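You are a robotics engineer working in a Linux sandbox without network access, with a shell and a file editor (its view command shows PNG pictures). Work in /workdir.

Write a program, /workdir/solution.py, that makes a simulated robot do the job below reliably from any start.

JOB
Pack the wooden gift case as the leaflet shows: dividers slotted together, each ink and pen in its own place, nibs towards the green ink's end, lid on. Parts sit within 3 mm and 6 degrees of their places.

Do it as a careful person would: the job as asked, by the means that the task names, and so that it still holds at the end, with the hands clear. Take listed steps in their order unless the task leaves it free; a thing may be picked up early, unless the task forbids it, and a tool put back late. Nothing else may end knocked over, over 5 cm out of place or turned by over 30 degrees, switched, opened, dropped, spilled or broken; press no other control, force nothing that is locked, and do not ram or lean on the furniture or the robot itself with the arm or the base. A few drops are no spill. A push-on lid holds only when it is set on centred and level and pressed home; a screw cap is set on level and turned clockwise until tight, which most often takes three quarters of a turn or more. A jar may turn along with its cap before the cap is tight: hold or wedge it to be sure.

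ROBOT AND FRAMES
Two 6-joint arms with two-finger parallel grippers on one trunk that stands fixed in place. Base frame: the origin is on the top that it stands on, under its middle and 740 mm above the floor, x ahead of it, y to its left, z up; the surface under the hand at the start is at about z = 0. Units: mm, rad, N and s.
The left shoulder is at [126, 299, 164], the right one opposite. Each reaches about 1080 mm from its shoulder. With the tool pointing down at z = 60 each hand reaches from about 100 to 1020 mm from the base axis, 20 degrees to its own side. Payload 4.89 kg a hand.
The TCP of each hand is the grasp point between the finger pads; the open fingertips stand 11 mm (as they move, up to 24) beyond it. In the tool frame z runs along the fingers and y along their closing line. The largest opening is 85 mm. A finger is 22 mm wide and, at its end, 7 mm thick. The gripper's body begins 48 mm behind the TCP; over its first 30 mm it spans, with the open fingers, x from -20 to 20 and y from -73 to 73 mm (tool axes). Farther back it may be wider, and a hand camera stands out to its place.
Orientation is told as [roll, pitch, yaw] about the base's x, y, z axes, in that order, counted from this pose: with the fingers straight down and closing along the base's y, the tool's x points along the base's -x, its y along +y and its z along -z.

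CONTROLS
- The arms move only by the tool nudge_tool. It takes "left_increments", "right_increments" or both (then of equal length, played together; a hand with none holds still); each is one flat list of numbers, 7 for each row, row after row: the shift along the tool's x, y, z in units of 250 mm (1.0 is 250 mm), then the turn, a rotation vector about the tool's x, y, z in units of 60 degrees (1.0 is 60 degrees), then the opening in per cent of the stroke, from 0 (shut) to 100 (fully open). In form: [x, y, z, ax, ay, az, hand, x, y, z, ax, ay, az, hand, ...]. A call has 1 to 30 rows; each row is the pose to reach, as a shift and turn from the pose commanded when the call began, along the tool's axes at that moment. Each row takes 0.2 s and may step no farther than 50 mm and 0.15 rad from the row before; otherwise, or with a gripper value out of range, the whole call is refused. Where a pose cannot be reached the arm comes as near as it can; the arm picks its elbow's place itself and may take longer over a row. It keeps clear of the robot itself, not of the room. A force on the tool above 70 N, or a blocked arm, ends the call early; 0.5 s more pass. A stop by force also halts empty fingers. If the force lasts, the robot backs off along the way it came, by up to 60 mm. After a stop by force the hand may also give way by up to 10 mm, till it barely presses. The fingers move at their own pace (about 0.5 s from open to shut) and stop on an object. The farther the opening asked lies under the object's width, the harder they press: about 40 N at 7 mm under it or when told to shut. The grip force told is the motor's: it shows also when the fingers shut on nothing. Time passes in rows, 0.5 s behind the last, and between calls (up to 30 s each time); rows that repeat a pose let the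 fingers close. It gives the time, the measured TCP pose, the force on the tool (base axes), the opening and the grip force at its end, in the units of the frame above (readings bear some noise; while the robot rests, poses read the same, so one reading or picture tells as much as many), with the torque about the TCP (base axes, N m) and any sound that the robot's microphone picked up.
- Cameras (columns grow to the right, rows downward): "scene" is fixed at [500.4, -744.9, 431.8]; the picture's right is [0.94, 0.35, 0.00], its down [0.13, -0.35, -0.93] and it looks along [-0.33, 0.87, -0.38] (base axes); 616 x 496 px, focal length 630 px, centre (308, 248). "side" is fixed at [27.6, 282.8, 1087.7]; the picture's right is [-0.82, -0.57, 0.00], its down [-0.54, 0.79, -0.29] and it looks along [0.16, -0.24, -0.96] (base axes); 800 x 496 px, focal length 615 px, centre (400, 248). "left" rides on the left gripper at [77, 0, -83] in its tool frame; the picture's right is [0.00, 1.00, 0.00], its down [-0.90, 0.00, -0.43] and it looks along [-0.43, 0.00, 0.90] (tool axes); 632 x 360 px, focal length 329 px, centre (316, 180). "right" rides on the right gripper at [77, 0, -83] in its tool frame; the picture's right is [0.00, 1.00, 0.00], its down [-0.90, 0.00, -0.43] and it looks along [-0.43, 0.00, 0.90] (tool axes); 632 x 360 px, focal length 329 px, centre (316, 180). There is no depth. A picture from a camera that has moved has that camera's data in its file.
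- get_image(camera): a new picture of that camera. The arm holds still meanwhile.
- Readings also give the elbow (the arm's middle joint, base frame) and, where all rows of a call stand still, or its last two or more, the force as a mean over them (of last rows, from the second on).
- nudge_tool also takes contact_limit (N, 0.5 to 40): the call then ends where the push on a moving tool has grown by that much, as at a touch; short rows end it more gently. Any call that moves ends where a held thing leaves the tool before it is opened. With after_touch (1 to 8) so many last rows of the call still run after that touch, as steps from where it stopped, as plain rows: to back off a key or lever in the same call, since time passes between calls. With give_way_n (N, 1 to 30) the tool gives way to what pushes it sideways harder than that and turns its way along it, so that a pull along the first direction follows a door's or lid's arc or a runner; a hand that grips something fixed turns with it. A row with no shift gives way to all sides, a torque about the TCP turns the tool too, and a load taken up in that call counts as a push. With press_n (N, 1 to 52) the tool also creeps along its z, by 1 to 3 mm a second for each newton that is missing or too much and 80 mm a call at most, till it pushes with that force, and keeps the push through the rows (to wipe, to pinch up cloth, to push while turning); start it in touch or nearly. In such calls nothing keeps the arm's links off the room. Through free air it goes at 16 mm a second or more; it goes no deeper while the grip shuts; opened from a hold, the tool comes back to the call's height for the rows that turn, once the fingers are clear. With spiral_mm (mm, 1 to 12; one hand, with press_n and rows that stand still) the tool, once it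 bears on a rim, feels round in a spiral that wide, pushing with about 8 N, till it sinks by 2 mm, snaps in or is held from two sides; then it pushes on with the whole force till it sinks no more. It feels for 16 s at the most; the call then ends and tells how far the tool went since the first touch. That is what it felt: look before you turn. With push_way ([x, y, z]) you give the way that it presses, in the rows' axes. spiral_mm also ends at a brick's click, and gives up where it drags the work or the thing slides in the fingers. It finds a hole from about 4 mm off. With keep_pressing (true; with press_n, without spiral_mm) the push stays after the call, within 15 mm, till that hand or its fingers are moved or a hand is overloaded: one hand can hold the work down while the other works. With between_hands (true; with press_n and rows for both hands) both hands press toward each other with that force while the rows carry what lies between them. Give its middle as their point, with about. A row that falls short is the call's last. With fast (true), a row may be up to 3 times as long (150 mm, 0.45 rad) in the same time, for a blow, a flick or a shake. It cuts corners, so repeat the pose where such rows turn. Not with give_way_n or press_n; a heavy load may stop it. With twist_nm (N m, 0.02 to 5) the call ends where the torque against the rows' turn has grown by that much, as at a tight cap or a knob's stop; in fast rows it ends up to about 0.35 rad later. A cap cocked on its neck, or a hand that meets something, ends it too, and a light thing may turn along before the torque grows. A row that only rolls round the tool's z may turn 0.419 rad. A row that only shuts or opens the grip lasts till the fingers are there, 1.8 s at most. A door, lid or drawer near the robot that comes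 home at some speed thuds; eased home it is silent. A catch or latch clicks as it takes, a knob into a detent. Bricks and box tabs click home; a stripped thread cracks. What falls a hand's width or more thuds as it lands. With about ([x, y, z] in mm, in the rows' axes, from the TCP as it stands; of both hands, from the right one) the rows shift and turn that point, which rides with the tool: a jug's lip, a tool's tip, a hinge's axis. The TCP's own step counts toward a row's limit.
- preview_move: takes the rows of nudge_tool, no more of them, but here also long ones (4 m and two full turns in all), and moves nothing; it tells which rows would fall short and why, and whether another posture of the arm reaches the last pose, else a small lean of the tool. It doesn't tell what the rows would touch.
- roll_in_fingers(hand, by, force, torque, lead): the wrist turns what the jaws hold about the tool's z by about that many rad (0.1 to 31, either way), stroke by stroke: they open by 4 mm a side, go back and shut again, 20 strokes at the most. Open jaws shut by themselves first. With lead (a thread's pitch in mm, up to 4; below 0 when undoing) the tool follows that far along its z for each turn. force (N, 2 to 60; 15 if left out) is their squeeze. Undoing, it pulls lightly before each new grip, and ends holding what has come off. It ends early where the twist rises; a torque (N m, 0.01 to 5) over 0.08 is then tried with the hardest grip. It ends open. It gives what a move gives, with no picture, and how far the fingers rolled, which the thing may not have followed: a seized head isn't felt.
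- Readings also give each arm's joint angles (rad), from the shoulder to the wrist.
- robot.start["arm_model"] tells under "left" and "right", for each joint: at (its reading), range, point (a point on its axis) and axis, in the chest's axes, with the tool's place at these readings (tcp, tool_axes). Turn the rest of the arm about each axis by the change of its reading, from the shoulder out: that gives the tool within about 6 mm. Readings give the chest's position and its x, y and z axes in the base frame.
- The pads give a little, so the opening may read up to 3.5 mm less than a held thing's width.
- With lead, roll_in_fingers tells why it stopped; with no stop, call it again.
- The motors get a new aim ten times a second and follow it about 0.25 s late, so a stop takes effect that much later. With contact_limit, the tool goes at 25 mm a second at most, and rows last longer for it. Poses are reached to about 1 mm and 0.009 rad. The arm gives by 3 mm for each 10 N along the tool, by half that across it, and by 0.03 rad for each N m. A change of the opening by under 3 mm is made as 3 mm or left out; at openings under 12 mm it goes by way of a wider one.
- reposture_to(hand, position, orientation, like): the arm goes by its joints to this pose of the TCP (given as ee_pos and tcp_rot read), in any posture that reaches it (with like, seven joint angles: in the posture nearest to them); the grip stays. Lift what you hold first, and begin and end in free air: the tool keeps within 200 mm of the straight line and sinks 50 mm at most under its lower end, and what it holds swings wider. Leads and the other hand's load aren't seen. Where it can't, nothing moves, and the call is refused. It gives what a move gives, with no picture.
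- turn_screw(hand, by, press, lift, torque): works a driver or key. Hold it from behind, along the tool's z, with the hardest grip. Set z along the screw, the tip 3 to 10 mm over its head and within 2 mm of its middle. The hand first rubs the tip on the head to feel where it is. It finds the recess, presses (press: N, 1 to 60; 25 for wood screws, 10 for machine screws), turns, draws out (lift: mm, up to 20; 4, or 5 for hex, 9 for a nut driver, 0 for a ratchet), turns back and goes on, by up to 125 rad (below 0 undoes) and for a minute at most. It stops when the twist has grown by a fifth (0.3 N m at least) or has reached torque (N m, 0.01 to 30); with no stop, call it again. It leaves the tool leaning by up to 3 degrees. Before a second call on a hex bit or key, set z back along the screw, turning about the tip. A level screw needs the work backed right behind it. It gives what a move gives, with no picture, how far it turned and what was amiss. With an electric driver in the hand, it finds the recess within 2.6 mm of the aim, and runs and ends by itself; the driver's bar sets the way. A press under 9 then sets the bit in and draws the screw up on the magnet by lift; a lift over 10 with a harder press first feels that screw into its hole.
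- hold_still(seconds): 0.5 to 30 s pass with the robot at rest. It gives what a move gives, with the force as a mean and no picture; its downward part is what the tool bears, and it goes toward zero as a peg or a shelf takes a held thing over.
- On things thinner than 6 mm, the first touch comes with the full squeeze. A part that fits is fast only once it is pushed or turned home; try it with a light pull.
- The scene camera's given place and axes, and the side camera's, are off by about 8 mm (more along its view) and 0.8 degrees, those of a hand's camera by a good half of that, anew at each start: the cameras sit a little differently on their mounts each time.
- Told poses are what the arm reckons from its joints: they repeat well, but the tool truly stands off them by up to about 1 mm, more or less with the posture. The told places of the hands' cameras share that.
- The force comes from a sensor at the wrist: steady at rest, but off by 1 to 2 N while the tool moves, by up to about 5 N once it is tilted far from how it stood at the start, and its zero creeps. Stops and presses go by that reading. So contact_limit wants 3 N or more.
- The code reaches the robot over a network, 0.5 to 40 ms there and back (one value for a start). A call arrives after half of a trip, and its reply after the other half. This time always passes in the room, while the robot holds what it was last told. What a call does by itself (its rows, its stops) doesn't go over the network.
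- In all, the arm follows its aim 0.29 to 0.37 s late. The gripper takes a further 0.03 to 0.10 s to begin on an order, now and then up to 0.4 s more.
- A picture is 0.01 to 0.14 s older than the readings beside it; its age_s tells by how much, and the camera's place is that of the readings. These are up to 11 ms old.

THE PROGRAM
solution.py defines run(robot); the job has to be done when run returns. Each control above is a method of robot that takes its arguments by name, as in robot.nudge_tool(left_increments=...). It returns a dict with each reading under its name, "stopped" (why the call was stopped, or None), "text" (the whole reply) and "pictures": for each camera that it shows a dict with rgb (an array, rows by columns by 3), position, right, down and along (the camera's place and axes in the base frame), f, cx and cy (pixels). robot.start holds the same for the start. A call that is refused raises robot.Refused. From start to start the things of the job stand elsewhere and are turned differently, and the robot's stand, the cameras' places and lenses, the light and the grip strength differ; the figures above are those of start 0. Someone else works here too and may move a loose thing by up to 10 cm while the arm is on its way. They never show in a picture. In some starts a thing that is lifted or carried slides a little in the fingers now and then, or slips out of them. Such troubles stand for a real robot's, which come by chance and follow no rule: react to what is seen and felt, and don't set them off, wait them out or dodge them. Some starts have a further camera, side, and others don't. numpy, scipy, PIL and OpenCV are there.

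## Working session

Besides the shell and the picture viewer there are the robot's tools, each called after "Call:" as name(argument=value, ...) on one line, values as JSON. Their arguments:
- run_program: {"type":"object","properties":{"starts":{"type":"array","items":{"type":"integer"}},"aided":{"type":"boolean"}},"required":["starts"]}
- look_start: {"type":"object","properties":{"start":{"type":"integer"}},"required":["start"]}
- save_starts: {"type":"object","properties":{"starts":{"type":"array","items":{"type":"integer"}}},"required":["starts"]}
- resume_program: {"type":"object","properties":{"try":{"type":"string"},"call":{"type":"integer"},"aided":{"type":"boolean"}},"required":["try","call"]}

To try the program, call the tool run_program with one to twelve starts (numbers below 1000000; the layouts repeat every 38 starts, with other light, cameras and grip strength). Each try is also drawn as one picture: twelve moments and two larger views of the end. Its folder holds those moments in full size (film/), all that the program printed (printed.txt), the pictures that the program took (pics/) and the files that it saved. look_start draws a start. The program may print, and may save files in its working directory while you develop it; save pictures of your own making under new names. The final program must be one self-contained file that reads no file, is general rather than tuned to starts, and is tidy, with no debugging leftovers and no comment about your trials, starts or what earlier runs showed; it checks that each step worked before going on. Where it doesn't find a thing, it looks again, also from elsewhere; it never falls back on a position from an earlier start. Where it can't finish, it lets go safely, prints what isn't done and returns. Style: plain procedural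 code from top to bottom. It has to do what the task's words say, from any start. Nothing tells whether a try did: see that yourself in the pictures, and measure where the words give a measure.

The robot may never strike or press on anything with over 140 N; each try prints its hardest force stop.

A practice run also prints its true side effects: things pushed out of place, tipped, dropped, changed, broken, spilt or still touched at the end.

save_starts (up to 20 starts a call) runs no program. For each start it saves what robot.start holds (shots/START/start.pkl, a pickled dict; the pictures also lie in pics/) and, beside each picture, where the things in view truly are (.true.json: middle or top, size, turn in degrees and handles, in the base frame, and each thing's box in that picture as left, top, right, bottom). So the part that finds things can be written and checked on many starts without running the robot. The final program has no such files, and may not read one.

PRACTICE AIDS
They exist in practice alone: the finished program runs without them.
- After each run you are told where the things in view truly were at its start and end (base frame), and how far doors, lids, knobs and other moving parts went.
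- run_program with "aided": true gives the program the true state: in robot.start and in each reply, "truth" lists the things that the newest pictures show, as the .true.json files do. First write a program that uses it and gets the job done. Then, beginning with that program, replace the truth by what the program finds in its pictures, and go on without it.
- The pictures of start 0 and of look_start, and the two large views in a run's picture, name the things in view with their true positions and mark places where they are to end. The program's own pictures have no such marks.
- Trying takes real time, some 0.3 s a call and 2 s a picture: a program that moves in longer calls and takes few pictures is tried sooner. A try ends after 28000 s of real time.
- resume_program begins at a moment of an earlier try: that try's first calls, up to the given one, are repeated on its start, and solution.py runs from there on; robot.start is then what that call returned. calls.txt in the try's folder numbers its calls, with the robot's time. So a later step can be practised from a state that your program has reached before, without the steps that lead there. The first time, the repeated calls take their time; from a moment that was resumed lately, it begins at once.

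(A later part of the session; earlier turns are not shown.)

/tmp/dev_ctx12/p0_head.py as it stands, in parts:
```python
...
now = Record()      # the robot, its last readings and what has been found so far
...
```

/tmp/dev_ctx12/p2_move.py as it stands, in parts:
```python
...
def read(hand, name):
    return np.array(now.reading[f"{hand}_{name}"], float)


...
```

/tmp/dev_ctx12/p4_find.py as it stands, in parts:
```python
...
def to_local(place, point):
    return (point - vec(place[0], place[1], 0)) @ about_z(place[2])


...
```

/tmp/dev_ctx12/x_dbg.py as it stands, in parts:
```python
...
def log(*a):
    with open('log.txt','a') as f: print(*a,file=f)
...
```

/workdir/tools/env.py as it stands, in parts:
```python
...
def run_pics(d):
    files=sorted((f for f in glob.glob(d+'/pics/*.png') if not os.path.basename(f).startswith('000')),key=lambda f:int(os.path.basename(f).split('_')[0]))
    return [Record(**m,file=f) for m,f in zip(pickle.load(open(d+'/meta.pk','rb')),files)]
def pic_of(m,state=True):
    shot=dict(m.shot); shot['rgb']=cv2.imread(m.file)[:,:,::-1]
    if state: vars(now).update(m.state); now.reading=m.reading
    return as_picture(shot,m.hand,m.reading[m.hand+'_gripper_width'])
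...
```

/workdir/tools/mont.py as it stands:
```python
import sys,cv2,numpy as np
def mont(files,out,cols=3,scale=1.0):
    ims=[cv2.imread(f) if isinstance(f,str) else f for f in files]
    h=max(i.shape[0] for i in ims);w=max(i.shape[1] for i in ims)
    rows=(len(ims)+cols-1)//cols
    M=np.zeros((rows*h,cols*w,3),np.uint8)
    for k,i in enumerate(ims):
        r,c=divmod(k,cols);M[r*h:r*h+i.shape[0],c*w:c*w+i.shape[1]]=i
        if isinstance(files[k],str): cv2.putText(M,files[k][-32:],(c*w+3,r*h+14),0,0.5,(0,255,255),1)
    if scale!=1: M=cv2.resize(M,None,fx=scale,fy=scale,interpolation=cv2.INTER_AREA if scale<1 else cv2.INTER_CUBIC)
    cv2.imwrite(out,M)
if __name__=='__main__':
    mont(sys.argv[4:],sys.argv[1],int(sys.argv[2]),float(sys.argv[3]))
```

```bash
cd /workdir && f(){ echo == $1; sed -n "/===== $2/,\$p" runs/075_start$1/log.txt | grep -vE "STEP|DROPPED|\] pens? |\] case|\] short|SLID|PREVIEW" | awk '{ if ($0 ~ /stray/ && $0 !~ /\[\[/) next; print }' | cut -c1-130 | sed -n "$3"; }; f 173 blue 1,14p; f 171 blue 1,22p; f 183 red 6,24p; f 185 red 6,20p
cat > /tmp/p5.py <<'EOF'
exec(open('/workdir/tools/env.py').read())
import re
d='/workdir/runs/075_start173'
M=run_pics(d)
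L=open(d+'/log.txt').read()
for n,z,al in re.findall(r'\[(\d+) \d+s\] stray [\d.]+ (\[[^\]]*\] \[[^\]]*\]) \[\[.*\n.*pinch (-?\d+)',L)[:9]:
    m=[m for m in M if m.n<=int(n)][-1]; pic_of(m)
    a,b=[np.array(x.split(),float) for x in re.findall(r'\[([^\]]*)\]',z)]
    t=[k for k in m.truth if 'blue gift' in k['name']][0]
    print(n,'pinch at',to_local(now.case,a+int(al)*b).round(1),'true pen',to_local(now.case,np.array(t['centre'])).round(1))
EOF
python3 /tmp/p5.py
```

```text
== 173
[283 447s] ===== blue pen
[305 488s] DROP row [286.77 146.71  57.43]
[330 520s] stray 0.44 [287.87 160.59  28.08] [ 0.09  1.   -0.  ] [[-0.6, -0.2, 1.9]]
[330 520s] pinch -16 3.0
[334 533s] TROUBLE blue pen the fingers met something on their way down
[359 566s] stray 0.46 [287.64 160.2   28.7 ] [0.08 1.   0.02] [[-0.2, -0.4, 1.3]]
[359 566s] pinch -16 3.0
[363 578s] TROUBLE blue pen the fingers met something on their way down
[388 611s] stray 0.45 [287.53 157.7   27.62] [ 0.08  1.   -0.01] [[2.3, -0.3, 2.4]]
[388 611s] pinch -14 2.62
[392 624s] TROUBLE blue pen the fingers met something on their way down
[417 657s] stray 0.47 [287.36 157.59  28.18] [0.08 1.   0.02] [[2.5, -0.4, 1.8]]
[417 657s] pinch -14 2.66
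[421 670s] TROUBLE blue pen the fingers met something on their way down
== 171
[235 338s] ===== blue pen
[256 376s] DROP row [352.34  95.25  57.27]
[280 403s] stray 0.35 [353.97  91.17  29.2 ] [ 1.    0.   -0.02] [[11.0, -2.2, 1.0]]
[280 403s] pinch -8 3.0
[286 420s] width 5.5
  #289 l p[454.1 279.2 128.4] F[-0.2 -0.2 -0.4] M[ 0.03 -0.04 -0.03] w0.0 g32.8 stopped in row 9 (left hand): the held thing left 
[290 425s] TROUBLE blue pen it slipped out of the fingers
[306 443s] stray 0.4 [402.85 228.23   4.72] [0.93 0.36 0.07] [[0.9, -0.6, -0.8]]
[306 443s] pinch -20 1.8
[311 456s] TROUBLE blue pen the fingers met something on their way down
[328 476s] stray 0.38 [402.5  228.52   4.61] [0.93 0.35 0.06] [[1.2, -1.0, -0.7]]
[328 476s] pinch -22 1.8
[335 493s] width 3.7
[340 503s] TROUBLE blue pen it slipped out of the fingers
  #341 l p[467.1 376.4 122.8] F[-0.7 -0.1 -0.7] M[ 0.02 -0.11 -0.02] w0.0 g30.8 stopped in row 3 (left hand): the held thing left 
[342 505s] TROUBLE blue pen the left arm was stopped on its way (stopped in row 3 (left hand): the held thing left the tool; the c
[362 526s] stray 0.32 [466.61 398.56  23.89] [-0.01  1.    0.07] [[0.4, -1.4, 0.1]]
[379 555s] DROP wall [365.05 120.38  58.8 ]
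[403 581s] stray 0.33 [372.58 115.29  32.2 ] [ 1.   -0.    0.06] [[2.4, -0.3, -0.3]]
[403 581s] pinch 14 3.0
[409 597s] width 8.1
[463 677s] RESULT blue pen True
== 183
[527 864s] DROP rack [376.93 133.08  35.64]
[544 886s] stray 0.55 [365.79 129.81   2.87] [-1.    0.01  0.03] [[2.8, -0.2, 1.1]]
[544 886s] pinch 0 -8.2
[544 886s] push -20 True
[550 904s] behind 6.0 [-0.7  0.2  1.2]
[552 908s] TROUBLE red pen it had to be pushed clear of its neighbours
[569 929s] stray 0.55 [363.53 129.9    3.64] [-1.    0.02  0.04] [[0.5, -0.1, 0.3]]
[569 929s] pinch 0 -8.2
[569 929s] push -24 True
[575 947s] behind 5.9 [-0.5  0.2  0.9]
[577 951s] TROUBLE red pen it had to be pushed clear of its neighbours
[594 972s] stray 0.54 [364.75 130.13   1.78] [-1.    0.02  0.01] [[1.8, 0.2, 2.2]]
[594 972s] pinch 0 -8.2
[594 972s] push -20 True
[600 990s] behind 5.8 [-0.1 -0.4  0.9]
[602 994s] TROUBLE red pen it had to be pushed clear of its neighbours
[619 1014s] stray 0.55 [369.29 129.91   2.25] [-1.    0.02  0.03] [[6.3, 0.0, 1.5]]
[619 1014s] pinch 0 -8.2
[619 1014s] push -16 True
== 185
[476 774s] DROP rack [259.58 232.87  35.52]
[493 796s] stray 0.51 [246.09 232.28   6.23] [-1.    0.03  0.06] [[1.9, 1.3, -2.4]]
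[493 796s] pinch 0 -8.2
[493 796s] push 32 True
[499 814s] behind 5.5 [-0.2  0.7  1.2]
[501 818s] TROUBLE red pen it had to be pushed clear of its neighbours
[518 839s] stray 0.52 [246.76 232.1    3.27] [-1.    0.03  0.02] [[2.7, 1.2, 0.7]]
[518 839s] pinch 0 -8.2
[518 839s] push 32 True
[524 857s] behind 5.5 [-0.6  0.5  1.6]
[526 861s] TROUBLE red pen it had to be pushed clear of its neighbours
[543 882s] stray 0.52 [245.33 231.94   5.74] [-1.    0.03  0.03] [[1.3, 1.0, -1.8]]
[543 882s] pinch 0 -8.2
[543 882s] push 32 True
[549 900s] behind 5.4 [-0.1  0.4  2. ]
330 pinch at [-19.1 -14.4  28.1] true pen [ -3.7 -14.7  30. ]
359 pinch at [-19.8 -14.4  28.4] true pen [ -3.9 -14.7  30. ]
388 pinch at [-20.1 -14.6  27.8] true pen [ -3.7 -14.8  30. ]
417 pinch at [-20.3 -14.6  27.9] true pen [ -3.8 -14.9  30. ]
446 pinch at [-19.5 -14.2  28.7] true pen [ -3.8 -14.9  30. ]
475 pinch at [-20.1 -14.1  28.8] true pen [ -3.9 -14.8  30. ]
504 pinch at [-20.3 -14.3  29.2] true pen [ -3.8 -14.8  30. ]
533 pinch at [-19.9 -14.7  28.2] true pen [ -3.9 -14.7  30. ]
562 pinch at [-19.  -14.   29.6] true pen [ -3.9 -14.7  30. ]
```

```bash
cd /workdir && ls dev && cat dev/p8_fallen.py | head -400
```

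```text
base0.py
p0_head.py
p1_arm.py
p2_move.py
p3_see.py
p4_find.py
p4z_fallen.py
p5_plan.py
p6_survey.py
p7_task.py
p8_fallen.py
p9_run.py
solution_v1.py
x_bias.py
x_d.py
x_dbg.py
x_f.py
x_g.py
x_h.py
x_i.py
x_j.py
x_k.py
x_l.py
x_m.py
x_n.py
x_o.py
x_p.py
x_r.py
x_t1.py
x_t2.py
x_t3.py


# ---------------------------------------------------------------- taking up what has fallen over
# One hand pinches the lying thing from above and passes it to the other, which takes it as it is to stand.

MEETINGS = [(vec(x, y, 250), spin) for spin in (0, 0.4, -0.4, 0.8, -0.8) for x in (330, 270, 390) for y in (0, 80, -80)]
LYING_BOTTLE = vec(CAP_TOP / 2, BOTTLE_RADIUS, BOTTLE_RADIUS)


def ground(points):
    """How high the things that are known to stand on the table reach at these points."""
    blocks = [(now.case, (0, 0), CASE.half, LINER_TOP), (now.lid, (0, 0), LID.half, LID.top),
              (now.rack, (0, 0), RACK.half, RACK.top), (now.rest, (0, 0), REST.half, REST.top)]
    blocks += [(now.rack, (0, slot), (92, 3), RACKED_TOP) for slot in now.racked]
    blocks += [(now.rest, (48.5 * side, 0), (7, 50), 26) for side in (-1, 1)]
    blocks += [(now.rest, (0, PEN_SLOTS[number]), (110, 6), 28) for number in now.resting]
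    blocks += [(vec(0, 0, 0), place[:2], BOTTLE_RADIUS, CAP_TOP) for place in now.inks.values()]
    blocks += [(vec(0, 0, 0), place[:2], 70, 200) for place in (*ARM_BASE.values(), POLE[0])]
    return np.max([top * np.all(np.abs(to_local(place, points)[:, :2] - middle) < half, axis=1)
                   for place, middle, half, top in blocks], axis=0)


def fingers_fit(frame, size, along):
    """Whether the fingers have room on both sides of a lying thing; size is half its length, width and height."""
    spots = np.array([[along + x, side * (size[1] + out), 6 * (out > 14) - size[2] / 2]
                      for x in (-12, -4, 4, 12) for side in (-1, 1) for out in (2, 6, 10, 14, 17, 21)])
    spots = frame[0] + spots @ frame[1].T
    return np.all(ground(spots) < spots[:, 2] + 3)


def heading_of(frame):
    return np.arctan2(frame[1][1, 0], frame[1][0, 0])


def way_clear(frame, size, alongs):
    """The shortest lengthwise shift that takes a lying thing over level ground to where the fingers fit,
    and whether they have room to push it there from behind."""
    def runs_into_something(low, high, width, step):
        underside = np.mgrid[low:high:40j, -width:width:6j, -size[2]:-size[2]:1j].reshape(3, -1).T
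        points = frame[0] + step + underside @ frame[1].T
        return np.any(ground(points) > points[:, 2] + 5)

    ways = []
    for way in (-1, 1):
        run, behind = 0, True
        for shift in way * np.arange(0, 130, 4):
            step = shift * about_z(heading_of(frame))[:, 0]
            behind = behind and not runs_into_something(-way * size[0], -way * (size[0] + 30), 7, step)
            if runs_into_something(-size[0], size[0], 0.8 * size[1], step):
                break
            run = run + 1 if any(fingers_fit((frame[0] + step, frame[1]), size, along) for along in alongs) else 0
            if run == 3:
                ways.append((abs(shift) - 60 * behind, shift, behind))
                break
    if not ways:
        raise Trouble("it lies where the fingers have no room")
    return min(ways)[1:]


def push_clear(frame, size, alongs):
    """Pushes a lying thing out from between its neighbours with the shut fingertips, from behind or from on top."""
    shift, behind = way_clear(frame, size, alongs)
    spot = (size[0] + 17, -size[2] / 2) if behind else (size[0] / 2, size[2])
    start = shifted(frame, -np.sign(shift) * spot[0], 0, spot[1])[0], about_z(heading_of(frame))
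    end = shifted(start, shift + 6 * np.sign(shift) if behind else 1.6 * shift)      # on top they also slide over it
    say("push", shift, behind)
    grips = [(10 * abs(lean), grip(0, 0, 0, lean, yaw)) for lean in LEANS for yaw in (0, np.pi)]
    plan = plan_move(grips, [start], [end])
    pose = tool_for(plan.held, start)
    hover(plan.hand, pose, 0)
    go(plan.hand, *raised(pose, 25))
    short = feel_way(plan.hand, [raised(pose, -6)], 2, 5) - 6
    say("behind", short, read(plan.hand, "force"))
    if short < (2 if behind else 10):
        go(plan.hand, *raised(now.aim[plan.hand], 0.8 if behind else -1.5))
        feel_way(plan.hand, [(now.aim[plan.hand][0] + end[0] - start[0], pose[1])], 4, 12)
    let_go(plan.hand, 0)


def backed(pose, distance=120.0):
    return pose[0] - distance * pose[1][:, 2], pose[1]


def choose_meeting(giver, given, taken):
    """The best poses at which both hands hold one thing, each leaning in from its own side, with these grips."""
    hands, best = (giver, other_hand(giver)), Record(cost=np.inf)
    down, apart = unit(given[1][2] + taken[1][2]), unit(given[1][2] - taken[1][2])
    for point, spin in MEETINGS:
        way = about_z(spin) @ vec(0, -SIDE[giver], 0)
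        frame = point, np.column_stack([-UP, way, np.cross(way, UP)]) @ np.array([down, apart, np.cross(down, apart)])
        poses = tool_for(given, frame), tool_for(taken, frame)
        shapes = [arm_shape(hand, *pose) for hand, pose in zip(hands, poses)]
        if None not in shapes and gap(shapes[0].gripper, shapes[1].gripper) > 15:
            room, mark = np.min([ease(hand, backed(pose, distance), all_balls(other)[:-len(HAND_BALLS)])
                                 for hand, pose, other in zip(hands, poses, shapes[::-1])
                                 for distance in (0, 60, 120)], axis=0)
            if room > 3 and (25 - mark) / 4 < best.cost:
                best = Record(cost=(25 - mark) / 4, giver=giver, taken=taken, poses=poses)
    return best


def hand_over(meeting, given, width, shape):
    """Passes a thing to the other hand, where it is this wide. Gives its frame in that hand; None if it missed."""
    giver, taker, taken, (giving, taking) = meeting.giver, other_hand(meeting.giver), meeting.taken, meeting.poses
    take_turn(taker)
    now.opening[taker] = width + 45
    travel(taker, *backed(taking))
    travel(giver, *giving)
    taking = tool_for(taken, frame_of(giver, given))
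    go(taker, *backed(taking, 40), step=20)
    if feel_way(taker, [taking], 4, 8) > 2 or abs(set_jaws(taker, 0) - width) > 3.5:
        set_jaws(taker, width + 45)
        go(taker, *backed(taking), step=20)
        park(taker)
        return None
    held = held_as(taker, frame_of(giver, given))[0] * [1, 0, 1], taken[1]
    now.load[giver], now.load[taker] = None, moved_balls(shape, held)
    set_jaws(giver, read(giver, "gripper_width") + 16)
    go(giver, *backed(giving), step=15)
    return held


def lay_down(hand, held, size, near):
    """Lays a pinched thing on a free strip of the table. It may have swung down, so it is lowered from high up."""
    strip = np.mgrid[-1:1:20j, -1:1:7j, 0:0:1j].reshape(3, -1).T * (size + 28)
    places = []
    for spot, spin in product(free_spots(size[1] + 28, near), SPINS[::2]):
        points = spot + strip @ about_z(spin).T
        if not ground(points).any() and gap(np.pad(points, ((0, 0), (0, 1))), now.tall_things) > 0:
            places.append((spot + size[2] * UP, about_z(spin)))
    plan = choose_move([(0, held)], places[:40], places[:40], [hand]) if places else Record(cost=np.inf)
    if plan.cost == np.inf:
        raise Trouble("there is no free strip to lay it on")
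    pose = tool_for(held, places[plan.goal])
    take_turn(hand, plan.heading)
    travel(hand, *raised(pose, 2 * size[0] + 20))
    set_down(hand, pose[0][2])
    now.lost_at = places[plan.goal][0]


def within(outer, inner):
    """A frame that is given within another one, as seen from where that one is given."""
    return outer[0] + outer[1] @ inner[0], outer[1] @ inner[1]


def take_lying(frame, size, holds, grips, goals, width, shape):
    """Takes up a lying thing so that it can go to one of the goals. Gives the plan for that and its frame in the hand.
    Each hold is a place along it to pinch, and the frame that it has for standing, seen from its lying frame."""
    free = [(along, standing) for along, standing in holds if fingers_fit(frame, size, along)]
    if not free:
        push_clear(frame, size, [along for along, _ in holds])
        raise Trouble("it had to be pushed clear of its neighbours")
    options = []
    for giver in HANDS:
        second = choose_move(grips, goals, goals, [other_hand(giver)])
        for (along, standing), yaw in product(free, (0, np.pi)):
            pinches = [(15 * abs(lean), grip(along, 0, -7 - size[2] / 2, lean, yaw)) for lean in LEANS]
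            first = choose_move(pinches, [frame], [frame], [giver])
            if first.cost + second.cost < np.inf:
                meeting = choose_meeting(giver, within(first.held, standing), second.held)
                options.append((first, meeting, second, standing))
    options = [(sum(plan.cost for plan in option[:3]), *option) for option in options if option[1].cost < np.inf]
    if not options:
        raise Trouble("it lies where the hands cannot take it up")
    _, first, meeting, second, standing = min(options, key=lambda option: option[0])
    say("take", first.hand, first.cost, meeting.cost, second.cost, tool_angles(first.held[1].T)[1], tool_angles(second.held[1].T)[1])
    take_turn(first.hand, first.heading)
    hover(first.hand, tool_for(first.held, frame), 2 * size[1] + 12)
    pinched = pick_up(first, frame, 2 * size[1], moved_balls(shape, standing), slack=6.5 + size[2] / 4)
    try_travel(first.hand, *raised(now.aim[first.hand], 1.4 * size[0]))      # its far end may swing down
    held = hand_over(meeting, within(pinched, standing), width, shape)
    if held is None:
        lay_down(first.hand, pinched, size, frame[0])
        raise Trouble("the other hand could not take it over")
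    now.taken_from = tool_for(held, goals[second.goal])
    take_turn(second.hand, second.heading)
    return second, held


def three_views(target, hands=HANDS, distance=280):
    hand = best_viewer(target, distance, hands)
    now.opening[hand], yaw = 85, tool_angles(now.aim[hand][1])[0]
    pictures = [look_at(hand, target, distance, slant, yaw + turn + ROUND_ABOUT)
                for turn, slant in ((0, 0.05), (1.5, 0.4), (-1.5, 0.4))]
    if pictures.count(None) > 1:
        raise Trouble("the place where it fell cannot be looked at")
    return [picture for picture in pictures if picture is not None]


def free_spots(radius, near):
    """Places on the table, in both hands' reach, that have this much room round them; the nearest come first."""
    disc = np.vstack([share * radius * CIRCLE for share in (0.3, 0.65, 1)])
    spots = [vec(x, y, 0) for x in range(200, 500, 20) for y in range(-400, 200, 20)]
    spots = [spot for spot in spots
             if not ground(spot + disc).any() and gap(np.append(spot, radius)[None], now.tall_things) > 0]
    if not spots:
        raise Trouble("there is no free spot to put it")
    return sorted(spots, key=lambda spot: np.hypot(*(spot - near)[:2]))


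def take_fallen_divider(kind, slot, grips, seats):
    """Looks from three sides for a divider that has fallen, and takes it up; None if none is seen."""
    target = (frame_at(now.rack, 0, slot)[0] if now.lost_at is None else now.lost_at) * [1, 1, 0] + RACK.top * UP
    pictures, half = three_views(target), DIVIDERS[kind].half
    for other in now.racked:
        pictures = [without(picture, vec(-92, -3, RACK.top), vec(92, 3, RACKED_TOP + 1), frame_at(now.rack, 0, other))
                    for picture in pictures]
    say("truth", [(to_local(now.rack, np.array(k["centre"])).round().tolist(), round(wrap(k["yaw"] - np.degrees(now.rack[2]), 180)), k["tilt"]) for k in now.robot.last if kind in k["name"] and np.hypot(*(np.array(k["centre"]) - target)[:2]) < 60])
    outside = [without_box(picture, CASE, now.case, 2) for picture in pictures]
    upright = find_standing_divider(outside, kind, slot, target)
    frame = None if upright and now.lost_at is None else find_lying_divider(pictures, kind, target)
    if frame is None and upright is None:
        return None
    if frame is None:
        now.lost_at = upright[0]        # should this grip fail, a lying one is looked for first
        return take_standing_divider(kind, upright, grips, seats)
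    roll = np.arcsin(frame[1][2, 1])
    say("lies", to_local(now.rack, frame[0]), np.degrees(heading_of(frame) - now.rack[2]), frame[1][2])
    now.lost_at, frame = frame[0], (frame[0], frame[1] @ turned([-roll * (abs(roll) < 0.2), 0, 0]))
    holds = [(end * (half - 13), (vec(0, DIVIDER_HEIGHT / 2, 0), np.array([[end, 0, 0], [0, 0, 1], [0, -end, 0]])))
             for end in (-1, 1)]
    plan, held = take_lying(frame, vec(half, DIVIDER_HEIGHT / 2, 2), holds, grips, seats, 4, divider_balls(kind))
    homes = [tool_for(held, frame_at(now.rack, 0, slot, RACKED_TOP, turn)) for turn in (0, np.pi)]
    now.taken_from, now.lost_at = max(homes, key=lambda pose: clearance(plan.hand, *pose)), None
    return plan, held


def sight_pen(number):
    """The frame of this pen, looked for where it was last held, at its rest and at the case; None if it is not seen."""
    def find(pictures, target):
        other = pen_home(1 - number) if 1 - number in now.resting else pen_seat(PEN_ROWS[1 - number])
        return find_stray_pen([without(picture, -vec(110, 6, 6), vec(110, 6, 6), other) for picture in pictures], target)

    for spot in [place for place in (now.lost_at, pen_home(number)[0], pen_seat(0)[0]) if place is not None]:
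        pictures = three_views(vec(spot[0], spot[1], 15), distance=220)
        mark, frame = find(pictures, spot)
        say("stray", float(mark), frame[0])
        if mark > 0.15:
            hand = best_viewer(frame[0], 170)
            now.opening[hand] = 85
            if over_case(frame[0]):
                now.case, _ = look_for(hand, CASE, now.case)
            mark, frame = find(pictures + pen_views(hand, frame, (-0.15, 0.5)), frame[0])
            say("stray", float(mark), frame[0], frame[1][:, 0], [((np.array(k["centre"]) - frame[0]) @ frame[1]).round(1).tolist() for k in now.robot.last if ("blue", "red")[number] + " gift pen" in k["name"]])
            if mark > 0.22:
                return frame if frame[0][2] > 6.5 else frame_at(vec(*frame[0][:2], heading_of(frame)), z=3.8)
    return None


def lies_in(frame, seat, play_along):
    """Whether a pen with this frame lies in the notches of this seat."""
    points = np.array([(shifted(frame, along)[0] - seat[0]) @ seat[1] for along in (-46, 46)])
    return np.all(np.abs(points[:, 1:]) < 4.5) and abs(points[:, 0].mean()) < play_along


def pinch_depth(frame, along):
    """How far below a lying pen's axis the fingertips can reach at this place along it. The fingers widen upward."""
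    spots = np.mgrid[along - 14:along + 14:15j, -32:32:33j, 0:0:1j].reshape(3, -1).T
    spots[:, 2] = 2 * (np.abs(spots[:, 1]) - 13).clip(0, None)
    spots = frame[0] + spots @ frame[1].T
    x, y, _ = np.abs(to_local(now.case, spots)).T
    between_dividers = (np.abs(x - 22) < 17.5) & (y < 31)
    return np.where(between_dividers, 3, spots[:, 2] - ground(spots)).min()


def return_pen(number):
    """Lays a pen back on its rest if it is found out of its notches, there or in the case."""
    frame, home = sight_pen(number), pen_home(number)
    if frame is None or lies_in(frame, home, 35) or lies_in(frame, pen_seat(PEN_ROWS[number]), 9):
        return
    now.lost_at = frame[0]
    depths = {along: pinch_depth(frame, along) for along in range(-64, 65, 2) if not 40 < abs(along) < 56}
    along = max(depths, key=lambda along: min(depths[along], 3) + 3 * (depths[along] > 0.8) - abs(along) / 25)
    say("pinch", along, float(depths[along]))
    if depths[along] <= 0.8 and not over_case(frame[0]):
        push_clear(frame, vec(79, 0, 7), range(-60, 61, 20))
        raise Trouble("it had to be pushed clear of its neighbours")
    depth = np.clip(depths[along], 2, 6)
    grips = [(15 * abs(lean), grip(along, 0, -depth, lean, yaw)) for lean in LEANS[:5] for yaw in (0, np.pi)]
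    shift = -0.37 * along if abs(along) < 48 else 70 * np.sign(along) - along       # the fingers miss the rest's saddles
    goals = [shifted((home[0], home[1] @ about_z(turn)), shift) for turn in (0, np.pi)]
    plan = plan_move(grips, [frame], goals)
    hover(plan.hand, tool_for(plan.held, frame), 13)
    held = pick_up(plan, frame, 7 if abs(along) < 48 else 6, PEN_BALLS, slack=max(depth - 1.5, 2), step=1.5)
    say("width", read(plan.hand, "gripper_width"))
    now.taken_from = tool_for(held, goals[plan.goal])
    put_back(plan.hand)
    now.lost_at = None


def sight_lying_bottle(ink, pictures):
    """The frame of this bottle if the pictures show it lying, measured anew from right above it; else None."""
    def height_at(point):
        return SHELF + 14 if over_case(point) else BOTTLE_RADIUS

    sightings = [find_lying_bottle(picture, ink, below(picture), 300, BOTTLE_RADIUS) for picture in pictures]
    for mark, (middle, _) in sorted(sightings, key=lambda found: -found[0])[:2]:
        picture = look_at(best_viewer(middle, 220), middle, 220, 0) if mark > 0.2 else None
        if picture is not None:
            mark, (middle, axes) = find_lying_bottle(picture, ink, middle, 90, height_at(middle))
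            if mark > (0.4 if over_case(middle) else 0.45):
                return vec(middle[0], middle[1], height_at(middle)), axes
    return None


def lay_beside_case(frame):
    """Pinches a bottle that lies on top of the dividers and lays it on the table."""
    grips = [(15 * abs(lean), grip(-6, 0, SHELF - frame[0][2], lean, yaw)) for lean in LEANS[:5] for yaw in (0, np.pi)]
    plan = plan_move(grips, [frame], [frame])
    hover(plan.hand, tool_for(plan.held, frame), 2 * BOTTLE_RADIUS + 14)
    held = pick_up(plan, frame, 2 * BOTTLE_RADIUS, balls(vec(-9, 0, 0), vec(9, 0, 0), 19, 2), slack=12)
    lay_down(plan.hand, held, LYING_BOTTLE, frame[0])


def stand_up_ink(ink, pictures):
    """Looks for this bottle lying on its side and stands it on a free spot. Tells whether it was found."""
    frame = sight_lying_bottle(ink, pictures)
    if frame is None:
        return False
    if over_case(frame[0]):
        say("oncase", frame[0], np.degrees(heading_of(frame)), [(k["centre"], k["yaw"], k["tilt"]) for k in now.robot.last if ink + " ink" in k["name"]])
        lay_beside_case(frame)
        raise Trouble("it had to be taken off the case")
    now.lost_at, _ = frame[0], now.inks.pop(ink, None)
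    say("lies", frame[0], np.degrees(heading_of(frame)), [(k["centre"], k["yaw"], k["tilt"]) for k in now.robot.last if ink + " ink" in k["name"]])
    goals = [(spot + CAP_TOP * UP, about_z(spin))
             for spot in free_spots(50, vec(340, -60, 0))[:30:3] for spin in SPINS[::3]]
    holds = [(-11, (vec(CAP_TOP / 2, 0, 0), np.array([[0, 0, 1], [0, -1, 0], [1, 0, 0]])))]
    plan, _ = take_lying(frame, LYING_BOTTLE, holds, [(0, grip(0, -5, -11, 0))], goals, 21.5, BOTTLE_BALLS)
    put_back(plan.hand)
    now.inks[ink], now.lost_at = goals[plan.goal][0], None
    return True


def move_to_table(top, opening, radius, shape):
    """Takes a bottle by its cap, or the lid by its knob of the same size, to a free spot. Tells which hand did."""
    sources = [(top, about_z(spin)) for spin in SPINS]
    goals = [(spot + CAP_TOP * UP, about_z(spin)) for spot in free_spots(radius, top)[:40:8] for spin in SPINS[::2]]
    plan = plan_move([(10 * abs(lean), grip(0, -7, -14, lean)) for lean in LEANS[:5]], sources, goals)
    hover(plan.hand, tool_for(plan.held, sources[plan.source]), opening)
    held = pick_up(plan, sources[plan.source], 22, shape, slack=7)
    now.lost_at, now.taken_from = goals[plan.goal][0], tool_for(held, goals[plan.goal])
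    put_back(plan.hand)
    return plan.hand


def take_off_case(ink):
    """Moves this bottle to the table if it has landed upright on the dividers, on a cap or in a wrong place."""
    caps = [(picture, cap.middle) for picture in three_views(frame_at(now.case, z=CAP_TOP)[0])
            for above in (20, 50) for cap in find_caps(picture, CAP_TOP + above) if cap.ink == ink]
    say("truth", [(np.round(k["centre"], 1), k["yaw"], k["tilt"]) for k in now.robot.last if ink + " ink" in k["name"]], crossing(caps) if len(caps) > 1 else None)
    top = crossing(caps) if len(caps) > 1 else None
    if top is not None and over_case(top) and 45 < top[2] < 120:
        move_to_table(top, 36, 50, BOTTLE_BALLS)


def fetch_lid():
    """Takes the lid by its knob from wherever it lies, even aslant, and lays it on a free part of the table."""
    target = now.lost_at * [1, 1, 0] + KNOB_TOP * UP
    mark, middle = find_knob(three_views(target, [now.knob.hand]), now.knob.colour, target)
    if mark < 0.3:
        raise Trouble("its knob is not seen")
    now.lid = vec(-900, 0, 0)       # it no longer takes up its first place
    hand = move_to_table(middle + 9 * UP, 44, 140, LID_BALLS)
    now.lid, now.lost_at = now.lost_at * [1, 1, 0], None
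    now.lid, _ = look_for(hand, LID, now.lid)
```

```bash
cd /workdir && python3 tools/final.py; wc -l solution.py; cat tools/final.py
```

```text
unused [] dups []
attrs never read []
2157 lines; 2 over 120; say 0
2156 solution.py
import glob,ast,re,collections
src=''.join(open(f).read() for f in sorted(glob.glob('/workdir/dev/p[0-9]*.py')))
lines=[l for l in src.split('\n') if not re.match(r'\s*(say\(|now\.robot\.tag)',l)]
src=re.sub(r'\n{4,}','\n\n\n','\n'.join(lines)).rstrip('\n')+'\n'
src=re.sub(r'\n+(# -{20,})',r'\n\n\n\1',src)
open('/workdir/solution.py','w').write(src)
tree=ast.parse(src)
uses=collections.Counter(n.id for n in ast.walk(tree) if isinstance(n,ast.Name) and isinstance(n.ctx,ast.Load))
tops=[n.name for n in tree.body if isinstance(n,(ast.FunctionDef,ast.ClassDef))]+[m.id for n in tree.body if isinstance(n,ast.Assign) for t in n.targets for m in ast.walk(t) if isinstance(m,ast.Name)]
print('unused',[t for t in tops if not uses[t]],'dups',[t for t,c in collections.Counter(tops).items() if c>1])
for f in ast.walk(tree):
    if isinstance(f,ast.FunctionDef):
        st={n.id for n in ast.walk(f) if isinstance(n,ast.Name) and isinstance(n.ctx,ast.Store)}|{a.arg for a in f.args.args}
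        ld={n.id for n in ast.walk(f) if isinstance(n,ast.Name) and isinstance(n.ctx,ast.Load)}
        if st-ld-{'_'}: print('  unused in',f.name,st-ld-{'_'})
attrs=collections.Counter((n.attr,type(n.ctx).__name__) for n in ast.walk(tree) if isinstance(n,ast.Attribute))
kw={k.arg for n in ast.walk(tree) if isinstance(n,ast.Call) and getattr(n.func,'id','')=='Record' for k in n.keywords}
print('attrs never read',[a for a in kw|{a for a,c in attrs if c=='Store'} if a and not attrs[a,'Load']])
L=src.split('\n'); print(len(L),'lines;',sum(len(l)>120 for l in L),'over 120; say' ,src.count('say('))
```

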